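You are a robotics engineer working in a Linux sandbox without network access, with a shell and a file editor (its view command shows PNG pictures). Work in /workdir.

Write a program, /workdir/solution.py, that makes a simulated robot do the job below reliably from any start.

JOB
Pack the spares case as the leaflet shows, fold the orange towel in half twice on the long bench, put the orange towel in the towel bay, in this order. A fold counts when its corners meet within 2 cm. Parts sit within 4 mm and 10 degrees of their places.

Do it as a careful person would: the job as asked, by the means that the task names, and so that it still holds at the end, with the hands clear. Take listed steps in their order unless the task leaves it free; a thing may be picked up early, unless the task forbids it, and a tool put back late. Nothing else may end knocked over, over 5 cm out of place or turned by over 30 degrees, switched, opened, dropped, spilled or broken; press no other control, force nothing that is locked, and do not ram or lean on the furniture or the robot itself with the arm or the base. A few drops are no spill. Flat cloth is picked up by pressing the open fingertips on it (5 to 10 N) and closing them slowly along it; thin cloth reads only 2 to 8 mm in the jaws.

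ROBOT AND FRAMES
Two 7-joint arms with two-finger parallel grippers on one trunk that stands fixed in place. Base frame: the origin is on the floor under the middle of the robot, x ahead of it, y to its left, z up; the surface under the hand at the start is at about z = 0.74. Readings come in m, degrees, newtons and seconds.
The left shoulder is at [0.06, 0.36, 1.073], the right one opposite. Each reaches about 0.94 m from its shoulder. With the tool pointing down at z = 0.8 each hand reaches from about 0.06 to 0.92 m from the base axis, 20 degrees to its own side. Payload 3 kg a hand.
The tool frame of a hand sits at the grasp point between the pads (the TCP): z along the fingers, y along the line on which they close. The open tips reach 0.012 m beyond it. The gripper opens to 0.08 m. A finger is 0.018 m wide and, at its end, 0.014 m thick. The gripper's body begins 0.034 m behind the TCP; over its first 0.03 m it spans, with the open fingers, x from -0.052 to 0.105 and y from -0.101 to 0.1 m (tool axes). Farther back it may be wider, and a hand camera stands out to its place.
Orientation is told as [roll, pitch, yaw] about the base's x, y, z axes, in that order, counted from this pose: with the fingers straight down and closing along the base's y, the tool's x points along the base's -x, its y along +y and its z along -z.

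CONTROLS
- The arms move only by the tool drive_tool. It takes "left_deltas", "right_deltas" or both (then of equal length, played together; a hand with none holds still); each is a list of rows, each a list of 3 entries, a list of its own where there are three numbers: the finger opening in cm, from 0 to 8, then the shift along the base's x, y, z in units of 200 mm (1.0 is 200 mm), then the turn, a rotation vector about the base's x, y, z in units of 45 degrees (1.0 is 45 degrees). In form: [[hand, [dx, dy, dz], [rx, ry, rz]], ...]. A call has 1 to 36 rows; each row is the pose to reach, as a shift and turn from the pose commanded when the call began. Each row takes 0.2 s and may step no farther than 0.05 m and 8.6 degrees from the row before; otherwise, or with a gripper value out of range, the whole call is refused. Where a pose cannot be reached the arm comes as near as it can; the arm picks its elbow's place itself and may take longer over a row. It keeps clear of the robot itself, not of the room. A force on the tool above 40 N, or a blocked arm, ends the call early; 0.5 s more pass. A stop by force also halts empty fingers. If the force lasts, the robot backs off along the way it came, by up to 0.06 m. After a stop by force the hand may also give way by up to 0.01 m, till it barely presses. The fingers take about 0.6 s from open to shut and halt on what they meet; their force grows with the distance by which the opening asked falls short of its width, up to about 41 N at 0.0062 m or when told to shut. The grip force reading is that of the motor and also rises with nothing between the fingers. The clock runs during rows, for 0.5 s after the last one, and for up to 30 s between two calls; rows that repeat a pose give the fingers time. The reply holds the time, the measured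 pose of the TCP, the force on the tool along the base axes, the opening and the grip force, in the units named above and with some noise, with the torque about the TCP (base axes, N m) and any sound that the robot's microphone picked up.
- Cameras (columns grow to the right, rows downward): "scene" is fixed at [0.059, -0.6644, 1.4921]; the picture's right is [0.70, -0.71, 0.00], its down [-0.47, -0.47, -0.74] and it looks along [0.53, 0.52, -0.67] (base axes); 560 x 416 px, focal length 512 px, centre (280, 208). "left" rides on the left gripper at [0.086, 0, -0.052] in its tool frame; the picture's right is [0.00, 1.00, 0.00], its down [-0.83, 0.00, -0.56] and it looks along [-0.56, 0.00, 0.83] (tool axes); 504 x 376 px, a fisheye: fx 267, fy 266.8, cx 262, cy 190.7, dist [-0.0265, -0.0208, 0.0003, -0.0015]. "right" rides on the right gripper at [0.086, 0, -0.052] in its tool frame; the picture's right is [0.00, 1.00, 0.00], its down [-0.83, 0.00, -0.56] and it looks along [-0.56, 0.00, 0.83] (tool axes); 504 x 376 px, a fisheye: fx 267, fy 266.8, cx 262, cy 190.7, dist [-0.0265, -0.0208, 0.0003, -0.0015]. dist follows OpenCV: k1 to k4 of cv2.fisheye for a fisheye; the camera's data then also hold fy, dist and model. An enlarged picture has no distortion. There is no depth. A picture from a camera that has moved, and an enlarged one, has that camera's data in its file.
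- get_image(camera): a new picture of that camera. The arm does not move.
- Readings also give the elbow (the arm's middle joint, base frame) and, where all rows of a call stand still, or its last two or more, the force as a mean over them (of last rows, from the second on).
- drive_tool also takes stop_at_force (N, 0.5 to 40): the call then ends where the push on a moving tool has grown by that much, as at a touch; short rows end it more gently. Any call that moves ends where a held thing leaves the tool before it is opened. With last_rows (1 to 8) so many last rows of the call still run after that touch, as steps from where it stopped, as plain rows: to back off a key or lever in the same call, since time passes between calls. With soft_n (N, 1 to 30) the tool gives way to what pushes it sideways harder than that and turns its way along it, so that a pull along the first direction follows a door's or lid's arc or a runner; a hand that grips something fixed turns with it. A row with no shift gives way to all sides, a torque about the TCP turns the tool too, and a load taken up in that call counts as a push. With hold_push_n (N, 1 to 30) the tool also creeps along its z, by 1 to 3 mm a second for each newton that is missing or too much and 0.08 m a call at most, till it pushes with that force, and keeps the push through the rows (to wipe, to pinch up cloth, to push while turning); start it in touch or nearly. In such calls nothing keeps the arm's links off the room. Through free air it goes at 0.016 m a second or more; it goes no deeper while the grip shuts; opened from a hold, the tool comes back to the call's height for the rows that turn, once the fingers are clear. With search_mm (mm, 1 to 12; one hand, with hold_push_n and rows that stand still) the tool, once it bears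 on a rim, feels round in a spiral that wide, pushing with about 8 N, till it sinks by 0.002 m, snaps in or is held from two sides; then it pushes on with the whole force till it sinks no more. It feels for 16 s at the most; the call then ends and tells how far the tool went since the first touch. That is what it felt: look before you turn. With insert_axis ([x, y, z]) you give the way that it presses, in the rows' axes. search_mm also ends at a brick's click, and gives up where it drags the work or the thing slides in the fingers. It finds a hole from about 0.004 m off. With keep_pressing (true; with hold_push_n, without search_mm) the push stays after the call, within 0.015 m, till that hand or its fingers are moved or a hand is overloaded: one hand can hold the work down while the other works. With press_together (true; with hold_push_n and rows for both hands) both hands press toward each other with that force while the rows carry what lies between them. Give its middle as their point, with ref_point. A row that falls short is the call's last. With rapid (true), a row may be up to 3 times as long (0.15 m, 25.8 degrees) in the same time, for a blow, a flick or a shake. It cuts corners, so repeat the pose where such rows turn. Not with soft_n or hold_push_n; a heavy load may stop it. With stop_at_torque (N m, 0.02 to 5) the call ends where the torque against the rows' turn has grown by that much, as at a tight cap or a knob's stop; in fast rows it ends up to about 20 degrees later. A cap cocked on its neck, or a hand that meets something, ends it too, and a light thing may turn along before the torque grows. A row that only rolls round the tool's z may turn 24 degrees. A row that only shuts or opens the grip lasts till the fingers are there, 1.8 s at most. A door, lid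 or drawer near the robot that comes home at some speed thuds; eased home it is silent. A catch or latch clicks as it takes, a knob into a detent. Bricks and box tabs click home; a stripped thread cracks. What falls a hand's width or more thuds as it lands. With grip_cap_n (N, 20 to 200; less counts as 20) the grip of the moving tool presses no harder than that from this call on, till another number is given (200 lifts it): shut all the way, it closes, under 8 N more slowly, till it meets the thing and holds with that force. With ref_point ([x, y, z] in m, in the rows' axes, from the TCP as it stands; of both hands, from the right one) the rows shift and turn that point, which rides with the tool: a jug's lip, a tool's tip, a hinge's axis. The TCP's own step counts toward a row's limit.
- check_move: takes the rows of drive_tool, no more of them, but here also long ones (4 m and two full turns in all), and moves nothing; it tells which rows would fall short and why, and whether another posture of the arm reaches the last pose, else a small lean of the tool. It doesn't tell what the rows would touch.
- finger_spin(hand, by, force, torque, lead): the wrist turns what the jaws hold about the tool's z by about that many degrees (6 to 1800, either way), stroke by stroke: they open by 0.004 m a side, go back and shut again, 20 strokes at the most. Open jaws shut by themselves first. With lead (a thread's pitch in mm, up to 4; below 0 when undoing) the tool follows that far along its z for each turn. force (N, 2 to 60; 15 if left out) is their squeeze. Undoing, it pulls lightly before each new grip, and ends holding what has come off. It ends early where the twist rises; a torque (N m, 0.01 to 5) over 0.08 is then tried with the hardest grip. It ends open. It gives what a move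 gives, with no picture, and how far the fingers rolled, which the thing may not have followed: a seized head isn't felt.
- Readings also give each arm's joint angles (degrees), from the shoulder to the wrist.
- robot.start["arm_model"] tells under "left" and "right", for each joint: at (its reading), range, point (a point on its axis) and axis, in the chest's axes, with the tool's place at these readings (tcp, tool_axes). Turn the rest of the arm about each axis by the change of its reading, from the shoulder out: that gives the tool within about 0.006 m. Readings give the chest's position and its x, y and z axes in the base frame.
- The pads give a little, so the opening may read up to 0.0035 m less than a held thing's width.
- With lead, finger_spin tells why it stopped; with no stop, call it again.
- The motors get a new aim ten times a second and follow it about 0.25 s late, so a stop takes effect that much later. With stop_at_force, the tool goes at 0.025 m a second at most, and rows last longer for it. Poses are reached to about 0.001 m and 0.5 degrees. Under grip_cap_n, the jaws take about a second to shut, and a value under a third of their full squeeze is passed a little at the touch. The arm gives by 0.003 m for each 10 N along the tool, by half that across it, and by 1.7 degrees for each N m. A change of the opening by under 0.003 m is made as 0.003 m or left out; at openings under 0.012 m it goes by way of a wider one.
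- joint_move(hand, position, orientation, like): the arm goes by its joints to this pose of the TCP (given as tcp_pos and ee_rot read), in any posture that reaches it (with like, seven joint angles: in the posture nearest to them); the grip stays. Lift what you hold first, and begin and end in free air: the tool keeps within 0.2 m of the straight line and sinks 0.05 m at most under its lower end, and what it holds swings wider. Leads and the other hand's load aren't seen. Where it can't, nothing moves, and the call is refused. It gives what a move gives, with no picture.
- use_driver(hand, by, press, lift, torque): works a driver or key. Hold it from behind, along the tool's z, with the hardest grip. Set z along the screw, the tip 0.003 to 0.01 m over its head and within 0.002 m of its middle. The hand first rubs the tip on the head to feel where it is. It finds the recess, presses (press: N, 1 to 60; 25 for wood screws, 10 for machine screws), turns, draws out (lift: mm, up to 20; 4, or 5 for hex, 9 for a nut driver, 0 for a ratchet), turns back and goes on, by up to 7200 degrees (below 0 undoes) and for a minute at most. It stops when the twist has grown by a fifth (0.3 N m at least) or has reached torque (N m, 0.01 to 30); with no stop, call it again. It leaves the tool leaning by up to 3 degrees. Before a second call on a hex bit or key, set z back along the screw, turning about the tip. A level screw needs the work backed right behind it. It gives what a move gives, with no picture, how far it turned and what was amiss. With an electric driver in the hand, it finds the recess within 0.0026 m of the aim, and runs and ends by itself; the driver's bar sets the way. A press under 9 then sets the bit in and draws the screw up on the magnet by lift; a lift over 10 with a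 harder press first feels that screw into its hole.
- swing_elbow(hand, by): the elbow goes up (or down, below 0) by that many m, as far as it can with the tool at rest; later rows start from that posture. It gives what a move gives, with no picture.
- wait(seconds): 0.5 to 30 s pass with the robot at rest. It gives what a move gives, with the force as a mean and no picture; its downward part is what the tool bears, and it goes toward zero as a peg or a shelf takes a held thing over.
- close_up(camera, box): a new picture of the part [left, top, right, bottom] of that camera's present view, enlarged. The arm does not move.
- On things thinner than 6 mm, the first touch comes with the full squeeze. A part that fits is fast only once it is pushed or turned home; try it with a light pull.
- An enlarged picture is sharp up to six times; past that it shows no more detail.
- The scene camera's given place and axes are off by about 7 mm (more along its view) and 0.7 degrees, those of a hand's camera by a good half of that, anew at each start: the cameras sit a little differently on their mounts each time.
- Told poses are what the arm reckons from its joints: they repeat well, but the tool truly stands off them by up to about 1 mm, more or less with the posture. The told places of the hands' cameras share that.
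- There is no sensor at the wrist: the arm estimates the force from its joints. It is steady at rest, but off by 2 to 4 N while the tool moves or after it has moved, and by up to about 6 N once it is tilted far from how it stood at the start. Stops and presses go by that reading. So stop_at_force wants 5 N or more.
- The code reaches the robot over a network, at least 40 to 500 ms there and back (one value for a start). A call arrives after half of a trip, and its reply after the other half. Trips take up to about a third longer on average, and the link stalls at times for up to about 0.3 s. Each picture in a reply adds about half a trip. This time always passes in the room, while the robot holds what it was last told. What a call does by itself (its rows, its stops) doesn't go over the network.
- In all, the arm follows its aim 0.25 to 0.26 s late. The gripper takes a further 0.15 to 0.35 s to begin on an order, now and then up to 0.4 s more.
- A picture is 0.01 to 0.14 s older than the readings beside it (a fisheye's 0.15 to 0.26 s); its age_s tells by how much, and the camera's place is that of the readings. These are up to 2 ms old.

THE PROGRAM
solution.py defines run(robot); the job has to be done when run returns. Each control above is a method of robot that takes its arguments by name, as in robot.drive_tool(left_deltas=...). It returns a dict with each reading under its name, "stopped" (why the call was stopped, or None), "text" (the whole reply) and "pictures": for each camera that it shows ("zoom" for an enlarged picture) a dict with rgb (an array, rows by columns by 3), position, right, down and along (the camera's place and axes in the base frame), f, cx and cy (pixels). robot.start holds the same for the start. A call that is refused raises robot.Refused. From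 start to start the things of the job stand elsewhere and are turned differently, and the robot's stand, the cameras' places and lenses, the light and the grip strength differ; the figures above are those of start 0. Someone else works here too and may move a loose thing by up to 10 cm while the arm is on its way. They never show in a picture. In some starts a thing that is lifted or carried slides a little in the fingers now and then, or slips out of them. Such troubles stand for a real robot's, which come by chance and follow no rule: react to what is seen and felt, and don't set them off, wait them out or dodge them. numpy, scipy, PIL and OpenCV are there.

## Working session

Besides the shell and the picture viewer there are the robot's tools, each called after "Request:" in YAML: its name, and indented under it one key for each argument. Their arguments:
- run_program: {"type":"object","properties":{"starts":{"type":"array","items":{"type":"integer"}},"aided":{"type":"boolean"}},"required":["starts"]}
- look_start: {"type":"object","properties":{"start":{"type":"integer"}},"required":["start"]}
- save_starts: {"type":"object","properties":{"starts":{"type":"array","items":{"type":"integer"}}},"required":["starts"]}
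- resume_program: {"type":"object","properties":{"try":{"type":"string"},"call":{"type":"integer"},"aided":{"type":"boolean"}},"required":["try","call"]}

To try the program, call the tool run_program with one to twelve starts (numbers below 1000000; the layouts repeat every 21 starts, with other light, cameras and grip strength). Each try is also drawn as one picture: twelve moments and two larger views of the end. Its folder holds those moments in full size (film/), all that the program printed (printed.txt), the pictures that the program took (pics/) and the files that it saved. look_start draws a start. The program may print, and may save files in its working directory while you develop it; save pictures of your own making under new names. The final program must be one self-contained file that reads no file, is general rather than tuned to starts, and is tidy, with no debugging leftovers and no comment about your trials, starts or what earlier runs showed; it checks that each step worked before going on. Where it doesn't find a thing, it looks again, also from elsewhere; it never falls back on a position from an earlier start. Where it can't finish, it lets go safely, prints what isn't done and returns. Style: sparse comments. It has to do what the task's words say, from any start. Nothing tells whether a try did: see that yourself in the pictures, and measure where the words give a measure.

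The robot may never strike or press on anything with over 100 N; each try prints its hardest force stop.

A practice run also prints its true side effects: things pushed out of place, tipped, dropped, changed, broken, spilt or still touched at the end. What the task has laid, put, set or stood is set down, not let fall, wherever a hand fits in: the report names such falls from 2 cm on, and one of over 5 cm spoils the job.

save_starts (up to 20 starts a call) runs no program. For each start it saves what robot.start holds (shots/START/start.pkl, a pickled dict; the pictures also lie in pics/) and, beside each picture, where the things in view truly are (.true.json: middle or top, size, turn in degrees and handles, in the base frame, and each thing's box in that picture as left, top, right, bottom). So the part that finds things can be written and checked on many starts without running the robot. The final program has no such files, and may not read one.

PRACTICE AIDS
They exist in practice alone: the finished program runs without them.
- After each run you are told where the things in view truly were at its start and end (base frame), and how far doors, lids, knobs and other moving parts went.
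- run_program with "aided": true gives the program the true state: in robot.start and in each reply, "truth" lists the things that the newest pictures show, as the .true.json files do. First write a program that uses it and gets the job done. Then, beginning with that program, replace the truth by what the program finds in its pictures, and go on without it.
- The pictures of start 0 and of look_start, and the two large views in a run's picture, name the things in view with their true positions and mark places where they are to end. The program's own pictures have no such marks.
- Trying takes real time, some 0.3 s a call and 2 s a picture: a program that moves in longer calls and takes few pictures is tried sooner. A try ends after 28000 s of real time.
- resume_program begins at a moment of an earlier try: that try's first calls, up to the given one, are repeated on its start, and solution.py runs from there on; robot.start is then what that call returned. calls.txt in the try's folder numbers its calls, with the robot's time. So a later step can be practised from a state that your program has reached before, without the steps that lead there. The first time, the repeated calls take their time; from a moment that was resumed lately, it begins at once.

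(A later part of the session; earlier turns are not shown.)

```bash
cd /workdir; wc -l src/*; cat src/70_towel.py
```

```text
   448 src/00_core.py
    87 src/10_edges.py
    40 src/12_colours.py
    57 src/15_calibrate.py
   205 src/20_shapes.py
    73 src/30_site.py
   195 src/35_survey.py
   278 src/40_finding.py
   266 src/50_planning.py
   353 src/55_packing.py
   222 src/60_cloth.py
   567 src/70_towel.py
    50 src/90_job.py
  2841 total
# ---------------------------------------------------------------- handling the towel

class Pinch(NamedTuple):
    """How far from its edge the cloth is pinched up, from what opening and with what push."""
    depth: float
    width: float
    press: float


LIGHT, FIRM = Pinch(depth=0.031, width=0.04, press=7), Pinch(depth=0.04, width=0.052, press=10)


class Nip(NamedTuple):
    """How an edge is gathered into the jaws, and how far beyond them it falls when they open."""
    opening: float
    inset: float
    roll: float
    dip: float
    press: float
    least: float
    lead: float
    height: float
    throw: float

    def arc(self, edge, goal, way, R, roll):
        """Tool poses: open on the edge, shut, seven on the way over, and open again."""
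        t = np.linspace(0, 1, 7)[:, None]
        spot = at(edge + self.inset * way, BENCH + 0.018)
        shut = spot + (self.opening / 2 - 0.005) * way
        start, end = shut + self.lead * way + 0.027 * UP, at(goal - self.throw * way, BENCH + self.height)
        over = start + (0.3 - 0.3 * np.cos(np.pi * t) + 0.4 * t) * (end - start) + 0.062 * np.sin(np.pi * t) * UP
        rolls = np.r_[self.roll, self.roll + self.dip, np.linspace(self.roll, roll, 7), roll]
        return (np.r_[[spot, shut], over, [end + 0.019 * way + 0.0105 * UP]],
                turn(np.radians(rolls)[:, None] * np.cross(UP, way)) @ R)


ONE_LAYER = Nip(opening=0.05, inset=0.022, roll=-3, dip=-5, press=8, least=0.002, lead=0.025, height=0.036, throw=0.049)
TWO_LAYERS = Nip(opening=0.06, inset=0.025, roll=-8, dip=-11, press=12, least=0.0055, lead=0.012, height=0.044, throw=0.032)


class Towel:
    """Spreads the towel, folds it twice and stows it.

    In the second fold the outer layer has the longer way round, by LAG. The first fold is made askew by about
    half of that, so that the four tips end up as close together as they can.
    """
    LAG, SKEW = 0.025, 0.009
    # How the lower layer slides in the first fold, and how its tip creeps while the towel is carried.
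    SLIDE, CREEP = np.array([0, -0.006]), np.array([0.003, 0])
    # How far back and how high the hands go to lay the towel. A step back on landing keeps the held hem from tucking under.
    TRAIL = (0.295, 0.265), (0.245, 0.2), (0.18, 0.167), (0.018, 0.042), (0.03, 0.022), (0, 0.021)

    def __init__(self, rig, site):
        self.rig, self.site, self.place = rig, site, site.towel.mean(0)
        self.obstacles = site.obstacles()
        # Spots where the jaws got no hold since the towel was last lifted, and spots that a hand did not get to.
        self.missed, self.barred, self.grasp = [], [], LIGHT
        # The ways to the open end and to the open side of the folded towel, and to the hem that it was last laid by.
        self.ways, self.hem = None, -site.bench.axes[:, 1]
        # Whether a hand held more than one layer in the last lay, and how far the second fold tends to pass its aim.
        self.doubled, self.overshoot = False, np.zeros(2)
        self.home, self.line = self.find_home()

    def look(self, layers=1):
        rig, reach = self.rig, {1: 0.24, 2: 0.2, 4: 0.15}[layers]
        for _ in range(3):
            middle, plans = at(self.place, BENCH), []
            for hand in SIDE:
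                yaw = heading(middle - SHOULDER[hand])
                eyes = middle + np.array([[-0.13, -0.07, 0], [-0.13, 0.07, 0], [-0.03, 0, 0]]) @ spin(yaw).T
                eyes[:, 2] += 0.13 + 1.1 * reach
                plans.append((max(viewpoint(hand, eye, middle, yaw)[1] for eye in eyes) + 0.05 * SIDE[hand], hand, eyes))
            _, hand, eyes = min(plans, key=lambda plan: plan[0])
            rig.park(OTHER[hand])
            views = []
            for eye in eyes:
                rig.face(hand, eye, middle)
                views.append(rig.look(hand, middle, reach))
            cloth = Cloth(views, middle, 0.7 * layers * LAYER)
            self.place = cloth.centre
            if cloth.whole:
                break
            reach = 0.27
        return cloth

    def cost(self, hand, p, R, opening):
        """For stacks of poses: the strain, or more than 1 where the hand would touch something."""
        gap = hand_gaps(p, R, opening, self.obstacles).min(1)
        return np.maximum(strain(hand, p, R), 1 + (0.006 - gap) / 0.02)

    def pinch_pose(self, hand, spot, yaws, width, pitches=(0, -8, 8, 16)):
        """The easiest way to set a hand on a spot, with its cost."""
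        options = list(itertools.product(yaws, pitches))
        R = np.array([tool(*option) for option in options])
        p = at(spot, BENCH + LAYER) - TIP * R[..., 2]
        cost = np.maximum(self.cost(hand, p, R, width), 1.5 + self.site.bench.distance(spot) / 0.02)
        best = np.argmin(np.maximum(cost, 0.5) + [0.006 * abs(pitch - pitches[0]) for _, pitch in options])
        return (p[best], R[best]), cost[best]

    def pinch_poses(self, holds, width):
        """Poses for two hands at (spot, direction to the other hand) and whether the hands swap them, or None."""
        swap = 1 if holds[0][0][1] > holds[1][0][1] else -1
        chord = swap * (holds[0][0] - holds[1][0])
        if abs(heading(chord) - 90) > 72 or norm(chord) < 0.088:
            return None
        for pitches in [(0, -8, 8, 16), (-8, -15), (-20,)][np.digitize(norm(chord), (0.15, 0.115)):]:
            poses, costs = zip(*[self.pinch_pose(hand, spot, [heading(way)], width, pitches)
                                 for hand, (spot, way) in zip(SIDE, holds[::swap])])
            if max(costs) < 0.9 and arms_apart(*poses) > 0.045:
                return dict(zip(SIDE, poses)), swap
        return None

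    def approach(self, poses, width, *heights):
        """Bring open hands down over their poses; whether they got there."""
        rig = self.rig
        rig.park(*[hand for hand in SIDE if hand not in poses])
        if len(poses) > 1:
            rig.gather(poses, width)
        stops = {hand: [rig.over(hand), (at(p, SAFE), eased(hand, at(p, SAFE), R))] + [(p + z * UP, R) for z in heights]
                 for hand, (p, R) in poses.items()}
        stopped = rig.move_both(stops, width)
        if stopped:
            self.barred += [p for p, _ in poses.values()]
            rig.park(*poses)
        return not stopped

    def shut_on(self, rows, press):
        """Play rows that shut the jaws while they press; where a jolt ends them early, go on from there."""
        rig = self.rig
        for _ in range(4):
            if not rig.drive(rows, hold_push_n=press):
                return
            done = min(sum(g > rig.opening(hand) + 0.002 for _, _, g in rows[hand]) for hand in rows)
            rows = {hand: [(at(p, rig.pose(hand)[0][2]), R, min(g, rig.opening(hand)))
                           for p, R, g in poses[done:done + 1] * 3 + poses[done:]] for hand, poses in rows.items()}

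    def lift(self, poses, width, by, least, most=np.inf):
        """Lift the shut hands a little; unless each holds as much cloth as wanted, put it down. Whether they hold it."""
        rig = self.rig
        starts = {hand: (rig.pose(hand)[0], R) for hand, (_, R) in poses.items()}
        rig.move_both({hand: [(p + by, R)] for hand, (p, R) in starts.items()}, grip=0, rest=2)
        amiss = [hand for hand in poses if not least < rig.opening(hand) < most]
        self.grasp = FIRM if min(map(rig.opening, poses)) < 0.002 else LIGHT
        if amiss:
            self.missed += [poses[hand][0] for hand in amiss]
            rig.move_both({hand: [(p + LAYER * UP, R)] for hand, (p, R) in starts.items()})
            self.release(poses, width)
        else:
            self.missed = []
        return not amiss

    def pinch(self, poses, width, thickness, press, least=0.002, most=np.inf):
        """Press the fingertips on the cloth, close them along it and lift; whether every hand holds it."""
        rig = self.rig
        if not self.approach(poses, width, thickness + 0.015):
            return False
        for hand, (p, R) in poses.items():
            for _ in range(3):
                rig.move(hand, (p - 0.015 * UP, R), stop_at_force=6, pace=0.3)
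                if rig.pose(hand)[0][2] < p[2] + thickness:
                    break
        openings = np.r_[[width] * 3, np.arange(width, 0.016, -0.006), [0] * 4]
        self.shut_on({hand: [(*rig.pose(hand), g) for g in openings] for hand in poses}, press)
        return self.lift(poses, width, 0.025 * UP, least, most)

    def release(self, hands, width):
        rig = self.rig
        rig.set_grip(hands, list(np.linspace(0.012, width, 4)) + [width] * 2)
        rig.move_both({hand: [rig.over(hand)] for hand in hands})

    def unpinch(self, hands, way, width, press):
        """Open the jaws on the cloth with the rear fingers at rest, so that the front ones draw the ridge flat."""
        rig = self.rig
        shut = max(rig.opening(hand) for hand in hands) + 0.003
        openings = np.r_[[0] * 3, np.arange(width, shut + 0.004, -0.006)[::-1], width, width]
        shifts = np.maximum(np.r_[0, openings[:-1]] - shut, 0) / 2
        rig.drive({hand: [(rig.pose(hand)[0] + shift * way, rig.pose(hand)[1], g) for shift, g in zip(shifts, openings)]
                   for hand in hands}, hold_push_n=press)
        rig.move_both({hand: [rig.over(hand)] for hand in hands})

    def hold_poses(self, middle, line, span):
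        """Both hands on a line, with their cameras outward; they lean apart as far as the arms need."""
        poses = {}
        for pitch in (0, -10, -20)[np.digitize(span or 1, (0.15, 0.115)):]:
            for hand, side in SIDE.items():
                p = middle + side * span / 2 * bearing(line)
                poses[hand] = p, eased(hand, p, tool(line + 90 + 90 * side, pitch))
            if not span or arms_apart(*poses.values()) > 0.045:
                break
        return poses

    def lay_end(self, sense, span, width, length, run, hands=SIDE, slants=(0, -12, 12)):
        """Where the hands end, and the heading of their line, to lay a cloth of this size near its folding place."""
        spots, options = self.site.spots(), []
        shape = np.array([[x, y, 0] for x in np.linspace(0.015 - length - run, 0.04, 7)
                          for y in np.linspace(-width / 2, width / 2, 7)])
        slack = np.clip(0.015 - shape[:, 0] - length, 0, None) * 0.6
        for slant in slants:
            line = self.line + slant
            way, load, apart = bearing(line - 90 * sense), 0, 1
            room = (self.site.room(spots[:, None] + shape @ spin(heading(way)).T) + slack).min(1)
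            for back, rise, leans in ((0, 0.02, [0]), (length + run, length, [-12, 0, 20])):
                poses = {hand: (spots + rise * UP + SIDE[hand] * span / 2 * bearing(line) - back * way,
                                tool(line + 90 + 90 * SIDE[hand])) for hand in hands}
                for hand, (p, R) in poses.items():
                    load = np.maximum(load, np.min([strain(hand, p, leaning(hand, p, R, by)) for by in leans], axis=0))
                if span > 0.16:
                    apart = np.minimum(apart, arms_apart(*poses.values()))
            astray = norm(spots - (length / 2 - 0.028) * way - self.home) + 0.002 * abs(abs(slant) - slants[0])
            score = (np.minimum(room, 0.01) - 0.3 * np.maximum(load - 0.8, 0) - 25 * np.maximum(0.06 - apart, 0) ** 2
                     - 0.25 * astray)
            for i in np.argsort(-score)[:30]:
                poses = self.hold_poses(spots[i] + 0.022 * UP, line, span)
                cost = max(self.cost(hand, poses[hand][0][None], poses[hand][1][None], 0.04)[0] for hand in hands)
                options.append((score[i] - (cost > 1), spots[i], line))
        return max(options, key=lambda option: option[0])[1:]

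    def lay(self, sense, span):
        """Lift the cloth between both hands and draw it out on the bench, sideways to their line."""
        rig, drop, run = self.rig, 0.245, 0.05
        end, line = self.lay_end(sense, span, EDGE, drop, run)
        left, right = (rig.pose(hand)[0] for hand in SIDE)
        middle, line0, span0 = (left + right) / 2, heading(left - right), norm(left - right)
        way, top = bearing(line - 90 * sense), BENCH + drop + 0.045

        def through(stops, **options):
            poses = [self.hold_poses(*stop) for stop in stops]
            return rig.move_both({hand: [pose[hand] for pose in poses] for hand in SIDE}, **options)

        start, lifted = at(end - (drop + run) * way, top), at(middle, BENCH + 0.205)
        stops = [(at(lifted + t * (start - lifted), top), line0 + t * (line - line0), span0) for t in np.linspace(0.2, 1, 5)]
        if not through([(lifted, line0, span0)] + stops, rest=2) and span > span0 + 0.004:
            through([(start, line, max(span - 0.015, span0)), (start, line, span)], stop_at_force=9, pace=0.4)
        # Two corners in one hand keep a fold from falling open.
        holding = sorted((hand for hand in SIDE if rig.opening(hand) > 0.0015), key=rig.opening)
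        thickest = max(map(rig.opening, SIDE))
        stuck, self.doubled = thickest > (0.0058 if self.doubled else 0.008), thickest > 0.0058
        if len(holding) < 2 or stuck:
            self.place, spare = middle, [hand for hand in SIDE if hand not in holding[:1]]
            self.release(spare, 0.045)
            rig.park(*spare)
            for hand in holding[:1]:
                self.trail(hand)
            return
        span = norm(rig.pose("left")[0] - rig.pose("right")[0])
        stops = [(at(end - back * way, BENCH + height), line, span) for back, height in self.TRAIL]
        if through(stops, rest=2) and through(stops[-3:]):
            rig.move_both({hand: [(at(rig.pose(hand)[0], BENCH + 0.022), rig.pose(hand)[1])] for hand in SIDE},
                          stop_at_force=8)
        self.unpinch(SIDE, way, 0.044, 5)
        self.place, self.hem = end - 0.095 * way, way

    def trail(self, hand):
        """Lift the cloth with one hand and draw it out on the bench, aslant so that both hands can take its edges."""
        rig, self.doubled = self.rig, False
        end, line = self.lay_end(-1, 0, 0.11, 0.34, 0, [hand], (52, -52, 40, -40))
        way, yaw = bearing(line + 90), min(line, line - 180, key=lambda yaw: abs(wrap(yaw + 45 * SIDE[hand])))
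        stops = [at(end - back * way, BENCH + height) for back, height in
                 ((0.2, 0.39), (0.35, 0.38), (0.29, 0.28), (0.14, 0.12), (-0.02, 0.045), (0, 0.024))]
        stops = [(p, eased(hand, p, tool(yaw))) for p in stops]
        p, R = rig.over(hand, BENCH + 0.33 if self.site.case.distance(rig.pose(hand)[0]) < 0 else SAFE)
        if rig.move(hand, (p, eased(hand, p, R)), *stops, rest=2) and rig.opening(hand) > 0.0015:
< truncated lines 277-331 >
...ost > 0.9) - 0.5 * self.misses(spot)
            options.append((worth, hand, pose))
        worth, hand, pose = max(options, key=lambda option: option[0])
        if worth < -3:
            raise Trouble("the towel lies out of reach")
        thickness = max(cloth.read(cloth.height, pose[0]), 0) + 0.012
        held = self.pinch({hand: pose}, width + 0.002, thickness, press - lighter, most=most)
        if held:
            self.trail(hand)
        return held

    def draw_out(self, cloth, corners=None):
        """One step toward a flat towel; by the corners of its top layer, if these are known."""
        cloth.corners = corners or cloth.corners
        if not self.spread_by_edge(cloth):
            self.spread_by_tip(cloth)

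    def unfold(self, cloth, tip):
        """Draw the folded towel out by its topmost corner; where more layers come along, take it farther in."""
        for inset, most in ((0.011, 0.0068), (0.022, 0.0068), (0.032, np.inf)):
            cloth.corners = [self.top_corner(tip, inset)]
            if self.spread_by_tip(cloth, 2, most):
                break

    def spread(self):
        """Returns the plan of the folds, once the towel lies flat where there is room for them."""
        for _ in range(16):
            cloth = self.look()
            corners = cloth.square()
            if corners is not None and self.site.room(corners).min() > -0.01:
                cost, plan = self.plan_folds(corners, cloth.outline)
                if cost < 1.1:
                    self.doubled = False
                    return plan
            # Where it lies flat in a bad place, it is next laid by another hem.
            for corner in cloth.corners * (corners is not None):
                corner.score *= 0.5 if (corner.point - cloth.centre) @ self.hem > 0 else 1
            self.draw_out(cloth)
        raise Trouble("the towel does not come to lie flat")

    # Folding

    def best_arc(self, hand, nip, edge, goal, way, cameras):
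        """The cost and the poses of the easiest way for a hand to turn an edge over."""
        options = list(itertools.product(cameras, (0, -11, -22), (30, 22)))
        p, R = map(np.array, zip(*[nip.arc(edge, goal, way, tool(heading(-camera), pitch), roll)
                                   for camera, pitch, roll in options]))
        # A straight wrist can bend on a little the other way.
        load = np.minimum(strain(hand, p, R), strain(hand, p, leaning(hand, p, R, -20)) - 0.05).max(1)
        low = [0, 1, 2, -2, -1]
        gap = [hand_gaps(ps[low], Rs[low], nip.opening, self.obstacles).min() for ps, Rs in zip(p, R)]
        cost = np.maximum(load, 1 + (0.005 - np.array(gap)) / 0.03) + 0.1 * max(self.misses(p[0, 0]) - 2, 0)
        upright = 0.05 if nip is ONE_LAYER else 0.02
        rank = np.maximum(cost, 0.6) + [0.004 * -pitch + upright * (30 - roll) for _, pitch, roll in options]
        best = np.argmin(rank + (cost > 1))
        return max(cost[best], min(rank[best], 1)), (p[best], R[best])

    def first_fold(self, tips, goals, open_end, outline):
        """The cost and the arcs of laying an edge on the opposite one; both are given from left to right."""
        way = unit((goals - tips).sum(0))
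        left, costs, arcs = np.cross(UP, way) * np.sign(way[0]), [], {}
        # The hem that the towel was laid by is wavy and falls farther; and an edge laid askew turns as it falls.
        wavy = angle(-way, self.hem) < 45
        for (hand, side), tip, goal in zip(SIDE.items(), tips, goals):
            inset = -0.03 * side * left
            beyond = 0.002 + 0.005 * side * left @ open_end - wavy * (0.008 + 0.004 * way[0])
            cost, arcs[hand] = self.best_arc(hand, ONE_LAYER, onto(outline, tip + inset, way),
                                             goal + inset + self.SKEW * open_end + beyond * way, way, [side * left])
            costs.append(cost)
        return max(*costs, 0.8, 1.09 - arms_apart(*arcs.values()).min() / 0.15) + 0.04 * wavy, arcs

    def second_fold(self, tip, goal, open_side, outline):
        """The cost and the arc of turning one end of the strip over, so that its lower tip lands on a goal."""
        way = unit(goal - tip)
        inset = -0.06 * np.cross(UP, way) * np.sign(np.cross(UP, way) @ open_side)
        edge = onto(outline, tip + inset, way)
        plans = [(*self.best_arc(hand, TWO_LAYERS, edge, goal + inset, way, [inset, -inset]), hand) for hand in SIDE]
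        cost, arc, hand = min(plans, key=lambda plan: plan[0])
        return cost, {hand: arc}

    def plan_folds(self, corners, outline):
        """The cost of the best way to fold the flat towel; its first arcs and the tips that these lay the edge on."""
        plans = []
        for k in range(4):
            goals, tips = np.roll(corners, k, axis=0)[[[0, 1], [3, 2]]]
            if goals[0, 1] < goals[1, 1]:
                goals, tips = goals[::-1], tips[::-1]
            if abs(heading(goals[0] - goals[1]) - 90) < 56:
                for stay, move in (goals, goals[::-1]):
                    first, arcs = self.first_fold(tips, goals, unit(stay - move), outline)
                    second, _ = self.second_fold(move, stay, goals[0] - tips[0], outline)
                    plans.append((max(first, second) + 0.05 * min(first, second), (arcs, np.array([stay, move]))))
        return min(plans, key=lambda plan: plan[0], default=(np.inf, None))

    def find_home(self):
        """The best place for the flat towel, and the heading of its edges from right to left."""
        def effort(option, errors):
            cost, spot, line = option
            squares = [Slab(spot + error, line, [EDGE / 2] * 2) for error in errors]
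            return 0.6 * cost + np.mean([self.plan_folds(square.corners(BENCH)[[0, 2, 6, 4]], square.border(BENCH))[0]
                                         for square in squares])

        spots, options = self.site.spots(0.012), []
        for line in wrap(self.site.bench.yaw + np.array([180, 170, 190, 160, 200])):
            room = self.site.room(spots[:, None] + Slab([0, 0], line, [EDGE / 2] * 2).border(0, 0.03)).min(1)
            cost = 12 * np.maximum(0.035 - room, 0) + 3 * np.abs(spots[:, 0] - 0.54) + 0.005 * abs(line - 90)
            options += [(cost[i], spots[i], line) for i in np.argsort(cost + 0.5 * np.abs(spots[:, 1]))[:40:4]]
        options = sorted(options, key=lambda option: option[0])[:24]
        options = sorted(options, key=lambda option: effort(option, np.zeros((1, 3))))[:6]
        return min(options, key=lambda option: effort(option, offsets(0.008, 2)))[1:]

    def turn_over(self, nip, arcs):
        """Gather an edge into the jaws, carry it over and let it fall forward; whether the jaws got hold of it."""
        rig = self.rig
        poses = {hand: (p[0], R[0]) for hand, (p, R) in arcs.items()}
        if not self.approach(poses, nip.opening, 0.03, 0.012):
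            return False
        # The hands follow as they close, so that the inner fingers stay where they are.
        openings = np.r_[[nip.opening] * 6, np.arange(nip.opening, 0.016, -0.006), [0] * 4]
        shares = np.minimum((nip.opening - np.r_[nip.opening, openings[:-1]]) / (nip.opening - 0.01), 1)
        self.shut_on({hand: [(p[0] + 0.006 * UP + t * (p[1] - p[0]),
                              turn(min(1.25 * t, 1) ** 1.5 * turn_between(R[0], R[1])) @ R[0], g)
                             for t, g in zip(shares, openings)] for hand, (p, R) in arcs.items()}, nip.press)
        if not self.lift(poses, nip.opening, np.mean([p[2] - p[1] for p, _ in arcs.values()], axis=0), nip.least):
            return False
        rig.move_both({hand: list(zip(p[3:-1], R[3:-1])) for hand, (p, R) in arcs.items()}, rest=1)
        openings = np.r_[np.linspace(0.014, 0.05, 5), 0.05, 0.05]
        shares = np.r_[0, (openings[:-1] - 0.008) / 0.042]
        rig.drive({hand: [(p[-2] + t * (p[-1] - p[-2]), R[-1], g) for t, g in zip(shares, openings)]
                   for hand, (p, R) in arcs.items()})
        rig.move_both({hand: [(p[-1] + 0.07 * UP, R[-1])] for hand, (p, R) in arcs.items()})
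        return True

    # The tips, from the lowest in the folded towel to the topmost, are reckoned along its two ways.

    def corner_tips(self, cloth, ways, level, expected):
        """Look straight down on the corner that two ways point to; returns its tips."""
        hand = cloth.views[0].hand
        spot = at(cloth.outline[(cloth.outline @ ways.sum(0)).argmax()] - 0.005 * ways.sum(0), BENCH + level)
        self.rig.face(hand, spot + 0.25 * UP, spot)
        return cloth.tips(self.rig.look(hand, spot, 0.08), ways, level, expected)

    def top_corner(self, tip, inset, sign=1):
        ways = self.ways * [[-sign], [-1]]
        return Corner(tip @ self.ways + inset * ways.sum(0), ways)

    def strip_tips(self, cloth, lower):
        """Where the strip's four tips lie, given where the lower ones were."""
        stay, move = (self.corner_tips(cloth, self.ways * np.c_[sign], 1.5 * LAYER, lambda top: [tip * sign]) * sign
                      for tip, sign in zip(lower, ([1, 1], [-1, 1])))
        return np.r_[stay, move[::-1]]

    def folded(self, strip):
        """Where the tips of the strip are to lie after the second fold."""
        apart = (strip[2] - strip[3]) * [-1, 1] + [self.LAG, 0]
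        middle = (strip[0] + self.CREEP / 2 + strip[1]) / 2
        return np.array([strip[0], strip[1], middle + apart / 2, middle - apart / 2])

    def stack_tips(self, cloth, tips, fixed, level):
        """Where the folded towel's tips lie, given how they should; the lowest few are taken to be in their places."""
        return self.corner_tips(cloth, self.ways, level + 3.5 * LAYER,
                                lambda top: np.r_[tips[:fixed], tips[fixed:3] - tips[3] + top])

    def gap(self, tips, creep=1):
        """The widest gap between the tips, now or after the lowest has crept."""
        tips = np.r_[tips, [tips[0] + creep * self.CREEP]]
        return max(norm(tips[:4] - tips[:4, None]).max(), norm(tips[1:] - tips[1:, None]).max())

    def fold_twice(self, tolerance):
        """Returns the picture of the folded towel and its tips, or None if the folds did not come off."""
        arcs, lower = self.spread()
        open_end = unit(lower[0] - lower[1])
        self.ways = np.array([open_end, np.cross(UP, open_end) * np.sign(np.cross(UP, open_end) @ (lower[0] - self.place))])
        if not self.turn_over(ONE_LAYER, arcs):
            self.home, self.line = self.find_home()
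            return None
        self.place = lower.mean(0) - EDGE / 4 * self.ways[1]
        for misses in itertools.count():
            cloth = self.look(2)
            strip = self.strip_tips(cloth, lower @ self.ways.T + self.SLIDE)
            aims = self.folded(strip)
            tip, goal = np.array([strip[3], aims[3] - self.overshoot]) @ self.ways + BENCH * UP
            cost, arcs = self.second_fold(tip, goal, self.ways[1], cloth.outline)
            if not cloth.oblong(EDGE / 2, EDGE) or self.gap(aims) > tolerance + 0.0015 or cost > 1.15 or misses > 2:
                self.draw_out(cloth, [self.top_corner(strip[1], 0.004), self.top_corner(strip[2], 0.004, -1)])
                return None
            if self.turn_over(TWO_LAYERS, arcs):
                break
        self.place = lower[0] - EDGE / 4 * self.ways.sum(0)
        cloth = self.look(4)
        tips, neat = self.stack_tips(cloth, aims, 2, 0), cloth.oblong(EDGE / 2, EDGE / 2)
        if neat and norm(tips[3] - aims[3]) < 0.03:
            self.overshoot += [0.7, 0.4] * (tips[3] - aims[3])
        if not neat or self.gap(tips) > tolerance + 0.005:
            self.unfold(cloth, tips[3])
            return None
        return cloth, tips

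    # Stowing

    def stow(self, corners):
        """Hang the folded towel from near its spine and trail it into the bay; whether the jaws got hold of it.

        Both fingers must press on all four layers, away from the stiff folded edges, or the lowest slips out.
        """
        rig, case, (back, open_side), plans = self.rig, self.site.case, self.ways, []
        spine, bay = corners[np.argsort(corners @ back)[:2]].mean(0), case.world(BAY)
        spots = spine + np.array([[0.057, 0.021], [0.068, 0.008]]) @ self.ways
        aside = 0.016 * open_side @ np.cross(UP, back)
        trail = np.array([[x, aside, z] for x, z in
                          ((0.1, 0.16), (0.095, 0.118), (0.07, 0.088), (0.04, 0.068), (0.01, 0.053), (-0.01, 0.045))])
        for hand, side, pitch in itertools.product(SIDE, (90, -90), range(-32, 33, 8)):
            grabs = [self.pinch_pose(hand, spot, [heading(back) + side], 0.08, [pitch]) for spot in spots]
            pose, cost = min(grabs, key=lambda grab: 9 * (grab[1] > 1.1) + self.misses(grab[0][0], 0.008))
            for yaw, roll in itertools.product(case.yaw + np.array([0, 90, 180, 270]), range(-24, 25, 12)):
                R = turn(np.radians(roll) * bearing(yaw + 90)) @ tool(yaw + side, pitch)
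                path = bay + trail @ spin(yaw).T
                load = max(cost, self.cost(hand, path, np.tile(R, (len(path), 1, 1)), 0.08).max(), 0.6)
                effort = abs(pitch) / 150 + abs(roll) / 60 + rows_needed(hand, pose, (path[0], R)) / 400
                if load < 1.15:
                    plans.append((load + effort + (load > 0.95), hand, pose, [(p, R) for p in path], yaw))
        if not plans:
            raise Trouble("there is no room to take the folded towel")
        _, hand, pose, stops, yaw = min(plans, key=lambda plan: plan[0])
        if not self.pinch({hand: pose}, 0.08, 5 * LAYER, 10, 0.012 if self.missed[1:] else 0.016):
            return False
        lifted = [(at(pose[0] + ahead * back, BENCH + height), pose[1])
                  for ahead, height in ((0.03, 0.065), (0.06, 0.12), (0.06, 0.2))]
        rig.go({hand: [*lifted, (at(stops[0][0], BENCH + 0.2), stops[0][1]), stops[0]]}, pace=0.8, rest=2)
        rig.move(hand, *stops[1:], pace=0.6)
        self.release([hand], 0.08)
        self.place, self.ways = bay, self.ways @ spin(yaw - heading(back)).T
        return True

    def in_bay(self, cloth):
        return (np.abs(self.site.case.local(cloth.outline) - BAY)[:, :2] < [0.096, 0.092]).all()

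    def put_away(self, cloth, tips, tolerance):
        """Whether the folded towel has come to lie in its bay, still folded."""
        self.obstacles = self.site.obstacles()
        for _ in range(4):
            if self.stow(cloth.quad()[0]):
                tips[0] += self.CREEP
            cloth = self.look(4)
            tips = self.stack_tips(cloth, tips, 0, (FLOOR - BENCH) * self.in_bay(cloth))
            if not cloth.oblong(EDGE / 2, EDGE / 2) or self.gap(tips, 0) > tolerance:
                self.unfold(cloth, tips[3])
                return False
            if self.in_bay(cloth):
                return True
        return False
```

```bash
cd /workdir; for s in 78 67 63 62; do echo == $s; grep 'LOOK\|plan cost\|lay to\|HOME' runs/107_start$s/log.txt | cut -c1-130 | head -34; done; cat src/90_job.py; sed -n 275,335p src/70_towel.py
```

```text
== 78
[26] HOME (array([ 0.588, -0.016,  0.74 ]), np.float64(135.06536700285312))
[33] LOOK 1 t=81 [0.69  0.071] sides [124 145 129 235] stray 51 TRUE d [ 67  73 103 134 175 194] z [ 3 13 31  8]
[38]   lay to [ 0.613 -0.019] 187 sense -1 span 0.00
[49] LOOK 1 t=137 [ 0.637 -0.04 ] sides [262 257 233 279] stray 71 TRUE d [171 190 204 277 282 315] z [19  3  3 17]
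[56]   lay to [ 0.593 -0.002] 135 sense 1 span 0.24
[67] LOOK 1 t=200 [0.598 0.001] sides [277 270 272 275] stray 9 TRUE d [264 271 271 278 380 386] z [3 3 3 3]
[67]   plan cost 1.42 way -135 end 136
[73]   lay to [ 0.577 -0.033] 135 sense -1 span 0.24
[84] LOOK 1 t=249 [ 0.577 -0.033] sides [270 275 280 278] stray 19 TRUE d [268 274 277 277 386 389] z [3 3 3 3]
[90]   lay to [ 0.593 -0.002] 135 sense 1 span 0.24
[101] LOOK 1 t=304 [ 0.599 -0.008] sides [251 277 289 270] stray 17 TRUE d [226 264 277 278 352 385] z [3 3 3 3]
[107]   lay to [ 0.593 -0.002] 135 sense 1 span 0.24
[118] LOOK 1 t=351 [0.597 0.004] sides [282 273 274 276] stray 13 TRUE d [269 274 275 277 386 389] z [3 3 3 5]
[118]   plan cost 1.40 way -136 end 135
[124]   lay to [ 0.577 -0.033] 135 sense -1 span 0.24
[135] LOOK 1 t=401 [ 0.577 -0.034] sides [272 275 278 279] stray 8 TRUE d [268 275 276 278 385 391] z [3 3 3 5]
[135]   plan cost 1.15 way -134 end 135
[142]   lay to [ 0.593 -0.002] 135 sense 1 span 0.24
[153] LOOK 1 t=454 [0.597 0.004] sides [274 279 271 276] stray 19 TRUE d [265 269 273 279 379 389] z [3 3 3 6]
[159]   lay to [ 0.577 -0.033] 135 sense -1 span 0.24
[171] LOOK 1 t=505 [ 0.578 -0.037] sides [265 271 282 280] stray 7 TRUE d [260 271 278 279 382 387] z [7 3 3 4]
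[171]   plan cost 1.12 way -134 end 133
[177]   lay to [ 0.593 -0.002] 135 sense 1 span 0.24
[188] LOOK 1 t=558 [0.594 0.003] sides [273 277 275 273] stray 18 TRUE d [266 267 272 277 382 383] z [3 3 3 5]
[194]   lay to [ 0.593 -0.002] 135 sense 1 span 0.24
[206] LOOK 1 t=609 [0.599 0.005] sides [280 273 279 277] stray 20 TRUE d [274 274 276 277 388 391] z [3 3 3 4]
[212]   lay to [ 0.593 -0.002] 135 sense 1 span 0.24
== 67
[26] HOME (array([0.612, 0.056, 0.74 ]), np.float64(79.98222259866645))
[33] LOOK 1 t=61 [0.609 0.031] sides [150 183  98 184] stray 22 TRUE d [ 66  68  97 136 165 196] z [ 3 17 30  7]
[38]   lay to [0.616 0.085] 132 sense -1 span 0.00
[49] LOOK 1 t=112 [0.591 0.064] sides [276 210 251 285] stray 74 TRUE d [108 196 219 267 276 376] z [3 4 3 3]
[57]   lay to [0.618 0.049] 80 sense -1 span 0.24
[69] LOOK 1 t=161 [0.615 0.048] sides [275 279 277 275] stray 26 TRUE d [275 277 277 277 391 391] z [4 3 3 6]
[75]   lay to [0.612 0.051] 80 sense 1 span 0.24
[86] LOOK 1 t=207 [0.617 0.049] sides [276 275 277 278] stray 5 TRUE d [271 273 275 278 388 388] z [4 7 3 7]
[86]   plan cost 1.40 way -10 end -101
[92]   lay to [0.618 0.049] 80 sense -1 span 0.24
[103] LOOK 1 t=258 [0.614 0.048] sides [276 280 276 275] stray 6 TRUE d [273 274 276 276 386 391] z [3 8 3 5]
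[103]   plan cost 1.08 way -10 end 79
[117] LOOK 2 t=291 [0.681 0.041] sides [278 138 290 140] stray 16 TRUE d [ 18  27 257 275 276 293] z [12  8  3 10]
[128]   lay to [0.612 0.051] 80 sense 1 span 0.24
[140] LOOK 1 t=352 [0.624 0.048] sides [276 277 276 266] stray 6 TRUE d [260 273 278 279 383 388] z [3 3 4 4]
[146]   lay to [0.612 0.051] 80 sense 1 span 0.24
[157] LOOK 1 t=402 [0.616 0.048] sides [274 276 277 280] stray 7 TRUE d [274 275 276 279 390 390] z [4 3 4 4]
[157]   plan cost 1.38 way -10 end -100
[163]   lay to [0.618 0.049] 80 sense -1 span 0.24
[175] LOOK 1 t=449 [0.612 0.05 ] sides [272 265 281 278] stray 14 TRUE d [260 270 278 279 383 385] z [5 3 3 5]
[181]   lay to [0.612 0.051] 80 sense 1 span 0.24
[192] LOOK 1 t=497 [0.61  0.044] sides [279 278 269 278] stray 6 TRUE d [270 272 273 276 383 389] z [6 4 3 4]
[192]   plan cost 1.21 way -8 end -97
[198]   lay to [0.618 0.049] 80 sense -1 span 0.24
[209] LOOK 1 t=540 [0.616 0.05 ] sides [273 278 278 277] stray 6 TRUE d [267 276 276 277 388 388] z [5 3 3 5]
[209]   plan cost 1.08 way -10 end 80
[225] LOOK 2 t=579 [0.676 0.043] sides [282 138 284 132] stray 10 TRUE d [  6  13 265 270 277 281] z [ 4 17  8  3]
[245] LOOK 4 t=636 [0.69  0.113] sides [143 138 148 133] stray 8 TRUE d [ 4  5  6  7 10 13] z [ 3 11 18 23]
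== 63
[26] HOME (array([ 0.54 , -0.064,  0.74 ]), np.float64(90.06468505028693))
[33] LOOK 1 t=76 [ 0.599 -0.056] sides [189 192  68 253] stray 43 TRUE d [ 36 101 102 131 212 226] z [ 3  3 40  3]
[38]   lay to [ 0.544 -0.054] 130 sense -1 span 0.00
[49] LOOK 1 t=128 [ 0.515 -0.088] sides [281 177 200 165] stray 61 TRUE d [ 56  74 114 157 217 267] z [13  5 17 53]
[56]   lay to [ 0.536 -0.07 ] 90 sense 1 span 0.09
[60]   lay to [ 0.544 -0.054] 130 sense -1 span 0.00
[70] LOOK 1 t=204 [ 0.532 -0.062] sides [245  92 282 266] stray 33 TRUE d [128 185 202 219 234 303] z [ 4 15 22  3]
[75]   lay to [ 0.544 -0.054] 130 sense -1 span 0.00
[86] LOOK 1 t=257 [ 0.544 -0.067] sides [320 209 262 142] stray 75 TRUE d [ 74 127 168 199 241 361] z [9 3 3 3]
[93]   lay to [ 0.544 -0.07 ] 90 sense -1 span 0.18
[104] LOOK 1 t=316 [ 0.514 -0.041] sides [ 21 364 314 199] stray 68 TRUE d [ 31 155 163 260 267 291] z [ 3 20  3  3]
[121] LOOK 1 t=369 [ 0.516 -0.044] sides [130 262 279 247] stray 40 TRUE d [ 30 164 168 256 261 283] z [ 3 16  3  3]
[128]   lay to [ 0.536 -0.07 ] 90 sense 1 span 0.18
[139] LOOK 1 t=431 [ 0.55  -0.077] sides [286 276 258 223] stray 68 TRUE d [143 206 257 274 299 312] z [3 3 3 3]
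[146]   lay to [ 0.529 -0.07 ] 90 sense -1 span 0.24
[158] LOOK 1 t=491 [ 0.535 -0.085] sides [281 259 263 267] stray 55 TRUE d [169 229 253 259 277 379] z [6 5 3 3]
[165]   lay to [ 0.551 -0.07 ] 90 sense 1 span 0.24
[177] LOOK 1 t=548 [ 0.554 -0.071] sides [277 275 278 279] stray 4 TRUE d [271 276 277 277 389 390] z [4 7 3 3]
[177]   plan cost 1.14 way 0 end 90
[183]   lay to [ 0.551 -0.07 ] 90 sense 1 span 0.24
[194] LOOK 1 t=601 [ 0.554 -0.071] sides [276 278 276 280] stray 5 TRUE d [272 276 277 278 390 390] z [4 6 3 3]
[194]   plan cost 1.15 way 0 end 90
[200]   lay to [ 0.551 -0.07 ] 90 sense 1 span 0.24
== 62
[26] HOME (array([ 0.54 , -0.184,  0.74 ]), np.float64(90.09801445104381))
[33] LOOK 1 t=57 [ 0.585 -0.178] sides [164 216 127 197] stray 29 TRUE d [ 39  95 102 160 218 245] z [ 3  3 39  3]
[40]   lay to [ 0.566 -0.16 ] 90 sense 1 span 0.13
[51] LOOK 1 t=104 [ 0.598 -0.141] sides [202 145 284 244] stray 36 TRUE d [ 64 135 184 226 260 272] z [ 3  3 23  5]
[57]   lay to [ 0.581 -0.175] 90 sense 1 span 0.14
[61]   lay to [ 0.552 -0.183] 142 sense -1 span 0.00
[70] LOOK 1 t=164 [ 0.549 -0.196] sides [326 112 207 199] stray 49 TRUE d [111 149 152 209 221 347] z [4 5 3 3]
[77]   lay to [ 0.544 -0.19 ] 90 sense -1 span 0.16
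[88] LOOK 1 t=221 [ 0.505 -0.145] sides [383 136 150 263] stray 87 TRUE d [ 39 123 144 240 261 329] z [ 3 20  3  3]
[93]   lay to [ 0.552 -0.183] 142 sense -1 span 0.00
[103] LOOK 1 t=266 [ 0.535 -0.197] sides [158 202 268 251] stray 14 TRUE d [100 151 234 240 249 349] z [6 8 3 5]
[110]   lay to [ 0.581 -0.16 ] 90 sense 1 span 0.20
[114]   lay to [ 0.552 -0.183] 142 sense -1 span 0.00
[123] LOOK 1 t=322 [ 0.562 -0.191] sides [395 161 217 178] stray 42 TRUE d [ 44 166 177 190 213 366] z [11  2  3  3]
[129]   lay to [ 0.552 -0.183] 142 sense -1 span 0.00
[139] LOOK 1 t=367 [ 0.56  -0.206] sides [187 162 264 271] stray 68 TRUE d [ 31 170 174 190 201 309] z [3 3 3 3]
[145]   lay to [ 0.544 -0.19 ] 90 sense -1 span 0.15
[156] LOOK 1 t=411 [ 0.543 -0.222] sides [272 262 276 284] stray 8 TRUE d [245 273 274 276 376 379] z [3 3 4 7]
[163]   lay to [ 0.581 -0.13 ] 90 sense 1 span 0.24
[174] LOOK 1 t=463 [ 0.588 -0.132] sides [269 273 283 281] stray 8 TRUE d [267 274 274 275 383 388] z [ 3 19  5  6]
[174]   plan cost 1.60 way 0 end 90
[180]   lay to [ 0.544 -0.205] 90 sense -1 span 0.23
[191] LOOK 1 t=509 [ 0.54 -0.2 ] sides [270 269 278 281] stray 5 TRUE d [262 272 276 277 381 388] z [3 7 6 6]
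[191]   plan cost 1.01 way 3 end 92
[206] LOOK 2 t=542 [ 0.606 -0.194] sides [134 280 142 281] stray 12 TRUE d [  2  14 265 265 278 278] z [15 10  5  5]
[224] LOOK 4 t=573 [ 0.602 -0.124] sides [136 133 144 143] stray 5 TRUE d [ 2  6  8 11 12 13] z [16  9  4 22]
[247] LOOK 4 t=628 [ 0.572 -0.492] sides [136 155 134 141] stray 16 TRUE d [ 5  6  9 10 11 11] z [18 13  8 25]
[255] LOOK 4 t=638 [ 0.572 -0.492] sides [136 155 134 141] stray 15 TRUE d [ 5  6  9 10 11 11] z [18 13  8 25]
# ---------------------------------------------------------------- the job

def clear_hands(rig):
    """Set down whatever a hand still holds, and take both hands away."""
    for hand in SIDE:
        if rig.asked[hand] == 0:
            p, R = rig.pose(hand)
            if rig.opening(hand) > 0.002:
                rig.move(hand, (at(p, BENCH + 0.025), R), stop_at_force=8)
            rig.set_grip([hand], [min(rig.opening(hand) + 0.03, 0.08)] * 3)
    rig.park(*SIDE)


def fold_and_stow(rig, site, packer):
    towel = Towel(rig, site)
    for tolerance in np.linspace(0.017, 0.021, 20):
        try:
            folded = towel.fold_twice(tolerance)
            if folded:
                packer.survey_case()
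                if towel.put_away(*folded, tolerance):
                    site.towel = np.zeros((0, 3))
                    return True
        except FAULTS as trouble:
            print(f"Starting on the towel again: {trouble}.")
            clear_hands(rig)
            towel.place = look_round(rig, lambda mosaic: find_towel(mosaic, site.bench)).mean(0)
    return False


def run(robot):
    rig, parts, stowed = Rig(robot), SHAPES, False
    try:
        calibrate(rig)
        site = look_round(rig, find_site)
        packer = Packer(rig, site)
        packer.survey()
        parts = packer.pack_all()
        stowed = fold_and_stow(rig, site, packer)
        if not parts:
            packer.inspect()
            parts = packer.pack_all() if packer.unpacked() else []
    except (*FAULTS, robot.Refused) as trouble:
        print(f"Stopped: {trouble}.")
    try:
        clear_hands(rig)
    except (*FAULTS, robot.Refused) as trouble:
        print(f"The hands may not be clear: {trouble}.")
    undone = [f"packing the {shape.name}" for shape in parts] + ["folding and stowing the towel"] * (not stowed)
    print("Not done: " + ", ".join(undone) + "." if undone else "Done.")
                skew = max(angle(a.ways[0], chord), angle(b.ways[1], -chord))
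                promise = np.sqrt(a.score * b.score) * (0.6 + norm(chord) / EDGE) / (1 + (skew / 50) ** 2)
                plans.append((promise, [a.hold(0, depth), b.hold(1, depth)], EDGE - 2 * INSET))
        for corner, k in itertools.product(cloth.corners, (0, 1)):
            length = min(corner.lengths[k], EDGE)
            if length > 0.112:
                end = corner.point + max(length - 0.02, 0.112) * corner.ways[k]
                end = cloth.outline[norm(cloth.outline - end).argmin()]
                along = unit(end - corner.point)
                spot = end + depth * np.cross(UP, along) * (1 - 2 * k)
                holds = [corner.hold(k, depth), (spot, -along)][::1 - 2 * k]
                plans.append((corner.score * length / EDGE, holds, 0))
        plans = [(promise * 0.5 ** sum(self.misses(spot) for spot, _ in holds), holds, span)
                 for promise, holds, span in plans]
        return [plan[1:] for plan in sorted(plans, key=lambda plan: -plan[0]) if plan[0] > 0.12]

    def misses(self, spot, reach=0.025):
        return (sum(norm((spot - other)[:2]) < reach for other in self.missed)
                + 3 * sum(norm((spot - other)[:2]) < 0.012 for other in self.barred))

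    def spread_by_edge(self, cloth):
        """Hang the towel from two spots on an edge and draw it out; whether there were such spots."""
        _, width, press = self.grasp
        for holds, span in self.edge_holds(cloth):
            plan = self.pinch_poses(holds, width)
            if plan:
                (poses, swap), spots = plan, [spot for spot, _ in holds]
                if self.pinch(poses, width, max(cloth.read(cloth.height, spots).max(), 0) + 0.002, press):
                    self.lay(-swap, max(span, norm(spots[0] - spots[1])))
                return True
        return False

    def spread_by_tip(self, cloth, lighter=0, most=np.inf):
        """Hang the towel from one point and draw it out, which bares the farthest corner; whether it got a hold."""
        depth, width, press = self.grasp
        holds = [(corner.score, *corner.hold(k, depth)) for corner in cloth.corners if corner.score > 0.1 for k in (0, 1)]
        for point in cloth.outline[::15]:
            inward = unit(cloth.centre - point)
            holds.append((0, point + (depth + 0.005) * inward, spin(45 * len(self.missed)) @ inward))
        options = []
        for (score, spot, way), hand in itertools.product(holds, SIDE):
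            pose, cost = self.pinch_pose(hand, spot, heading(way) + np.array([0, 180]), width)
            worth = score + 3 * norm(spot - cloth.centre) - max(cost, 0.5) - 5 * (cost > 0.9) - 0.5 * self.misses(spot)
            options.append((worth, hand, pose))
        worth, hand, pose = max(options, key=lambda option: option[0])
        if worth < -3:
            raise Trouble("the towel lies out of reach")
        thickness = max(cloth.read(cloth.height, pose[0]), 0) + 0.012
        held = self.pinch({hand: pose}, width + 0.002, thickness, press - lighter, most=most)
        if held:
            self.trail(hand)
        return held

    def draw_out(self, cloth, corners=None):
        """One step toward a flat towel; by the corners of its top layer, if these are known."""
        cloth.corners = corners or cloth.corners
        if not self.spread_by_edge(cloth):
            self.spread_by_tip(cloth)

    def unfold(self, cloth, tip):
        """Draw the folded towel out by its topmost corner; where more layers come along, take it farther in."""
```

```bash
cd /workdir; cat tmp/h1.py; diff src_bak17/70_towel.py src/70_towel.py
```

```text
import sys,time; sys.path.insert(0,'/workdir')
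from dv import *
from sol import *
S=pickle.load(open('tmp/sites.pkl','rb'))
for s in list(S)[int(sys.argv[1])::2]:
    site=S[s][1]; site.parts={sh:site.seat(sh) for sh in SHAPES}; t=Towel(None,site); out=''
    for sense in (1,-1):
        end,line=t.lay_end(sense,.235,EDGE,.245,.05); way=bearing(line-90*sense); t.hem=way; mid=end-.107*way
        sq=Slab(mid,line,[EDGE/2]*2); cost,(arcs,lo)=t.plan_folds(sq.corners(BENCH)[[0,2,6,4]],sq.border(BENCH))
        p,R=arcs['left']; rolls=[angle(R[0][:,1],R[-1][:,1]) for p,R in arcs.values()]
        out+=' | s%+d %s %.0f cost %.2f way %4.0f roll %s'%(sense,mid[:2].round(3),line,cost,heading(lo.mean(0)-mid),np.round(rolls))
    print(s,t.home[:2].round(3),round(t.line),out,flush=True)
2a3,12
> class Pinch(NamedTuple):
>     """How far from its edge the cloth is pinched up, from what opening and with what push."""
>     depth: float
>     width: float
>     press: float
> 
> 
> LIGHT, FIRM = Pinch(depth=0.031, width=0.04, press=7), Pinch(depth=0.04, width=0.052, press=10)
> 
> 
47c57
<         self.missed, self.barred = [], []
---
>         self.missed, self.barred, self.grasp = [], [], LIGHT
94c104
<         if abs(heading(chord) - 90) > 72 or norm(chord) < 0.12:
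---
>         if abs(heading(chord) - 90) > 72 or norm(chord) < 0.088:
96c106
<         for pitches in [(0, -8, 8, 16), (-8, -15), (-18,)][int(norm(chord) < 0.15):]:
---
>         for pitches in [(0, -8, 8, 16), (-8, -15), (-20,)][np.digitize(norm(chord), (0.15, 0.115)):]:
132a143
>         self.grasp = FIRM if min(map(rig.opening, poses)) < 0.002 else LIGHT
141c152
<     def pinch(self, poses, width, thickness, press=7, least=0.002, most=np.inf):
---
>     def pinch(self, poses, width, thickness, press, least=0.002, most=np.inf):
173c184
<         for pitch in (0, -10, -20)[int(0 < span < 0.15):]:
---
>         for pitch in (0, -10, -20)[np.digitize(span or 1, (0.15, 0.115)):]:
260c271
<         plans = []
---
>         plans, depth = [], self.grasp.depth
266c277
<                 plans.append((promise, [a.hold(0), b.hold(1)], EDGE - 2 * INSET))
---
>                 plans.append((promise, [a.hold(0, depth), b.hold(1, depth)], EDGE - 2 * INSET))
269,270c280,281
<             if length > 0.135:
<                 end = corner.point + (length - 0.02) * corner.ways[k]
---
>             if length > 0.112:
>                 end = corner.point + max(length - 0.02, 0.112) * corner.ways[k]
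273,274c284,285
<                 spot = end + 0.03 * np.cross(UP, along) * (1 - 2 * k)
<                 holds = [corner.hold(k), (spot, -along)][::1 - 2 * k]
---
>                 spot = end + depth * np.cross(UP, along) * (1 - 2 * k)
>                 holds = [corner.hold(k, depth), (spot, -along)][::1 - 2 * k]
285a297
>         _, width, press = self.grasp
287c299
<             plan = self.pinch_poses(holds, 0.04)
---
>             plan = self.pinch_poses(holds, width)
290c302
<                 if self.pinch(poses, 0.04, max(cloth.read(cloth.height, spots).max(), 0) + 0.002):
---
>                 if self.pinch(poses, width, max(cloth.read(cloth.height, spots).max(), 0) + 0.002, press):
295c307
<     def spread_by_tip(self, cloth, press=7, most=np.inf):
---
>     def spread_by_tip(self, cloth, lighter=0, most=np.inf):
297c309,310
<         holds = [(corner.score, *corner.hold(k)) for corner in cloth.corners if corner.score > 0.1 for k in (0, 1)]
---
>         depth, width, press = self.grasp
>         holds = [(corner.score, *corner.hold(k, depth)) for corner in cloth.corners if corner.score > 0.1 for k in (0, 1)]
300c313
<             holds.append((0, point + 0.036 * inward, spin(45 * len(self.missed)) @ inward))
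---
>             holds.append((0, point + (depth + 0.005) * inward, spin(45 * len(self.missed)) @ inward))
303c316
<             pose, cost = self.pinch_pose(hand, spot, heading(way) + np.array([0, 180]), 0.042)
---
>             pose, cost = self.pinch_pose(hand, spot, heading(way) + np.array([0, 180]), width)
309c322,323
<         held = self.pinch({hand: pose}, 0.042, max(cloth.read(cloth.height, pose[0]), 0) + 0.012, press, most=most)
---
>         thickness = max(cloth.read(cloth.height, pose[0]), 0) + 0.012
>         held = self.pinch({hand: pose}, width + 0.002, thickness, press - lighter, most=most)
324c338
<             if self.spread_by_tip(cloth, 5, most):
---
>             if self.spread_by_tip(cloth, 2, most):
336a351,353
>             # Where it lies flat in a bad place, it is next laid by another hem.
>             for corner in cloth.corners * (corners is not None):
>                 corner.score *= 0.5 if (corner.point - cloth.centre) @ self.hem > 0 else 1
352c369,370
<         rank = np.maximum(cost, 0.6) + [0.004 * -pitch + 0.02 * (30 - roll) for _, pitch, roll in options]
---
>         upright = 0.05 if nip is ONE_LAYER else 0.02
>         rank = np.maximum(cost, 0.6) + [0.004 * -pitch + upright * (30 - roll) for _, pitch, roll in options]
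359a378,379
>         # The hem that the towel was laid by is wavy and falls farther; and an edge laid askew turns as it falls.
>         wavy = angle(-way, self.hem) < 45
361a382
>             beyond = 0.002 + 0.005 * side * left @ open_end - wavy * (0.008 + 0.004 * way[0])
363c384
<                                              goal + inset + self.SKEW * open_end, way, [side * left])
---
>                                              goal + inset + self.SKEW * open_end + beyond * way, way, [side * left])
365c386
<         return max(*costs, 1.09 - arms_apart(*arcs.values()).min() / 0.15), arcs
---
>         return max(*costs, 0.8, 1.09 - arms_apart(*arcs.values()).min() / 0.15) + 0.04 * wavy, arcs
384,385d404
<                 # The hem that the towel was laid by may be wavy, and then it falls too far.
<                 wavy = 0.04 * (angle(tips[0] - goals[0], self.hem) < 45)
389,390c408
<                     cost = max(first, second, 0.8) + 0.05 * min(first, second) + wavy
<                     plans.append((cost, (arcs, np.array([stay, move]))))
---
>                     plans.append((max(first, second) + 0.05 * min(first, second), (arcs, np.array([stay, move]))))
```

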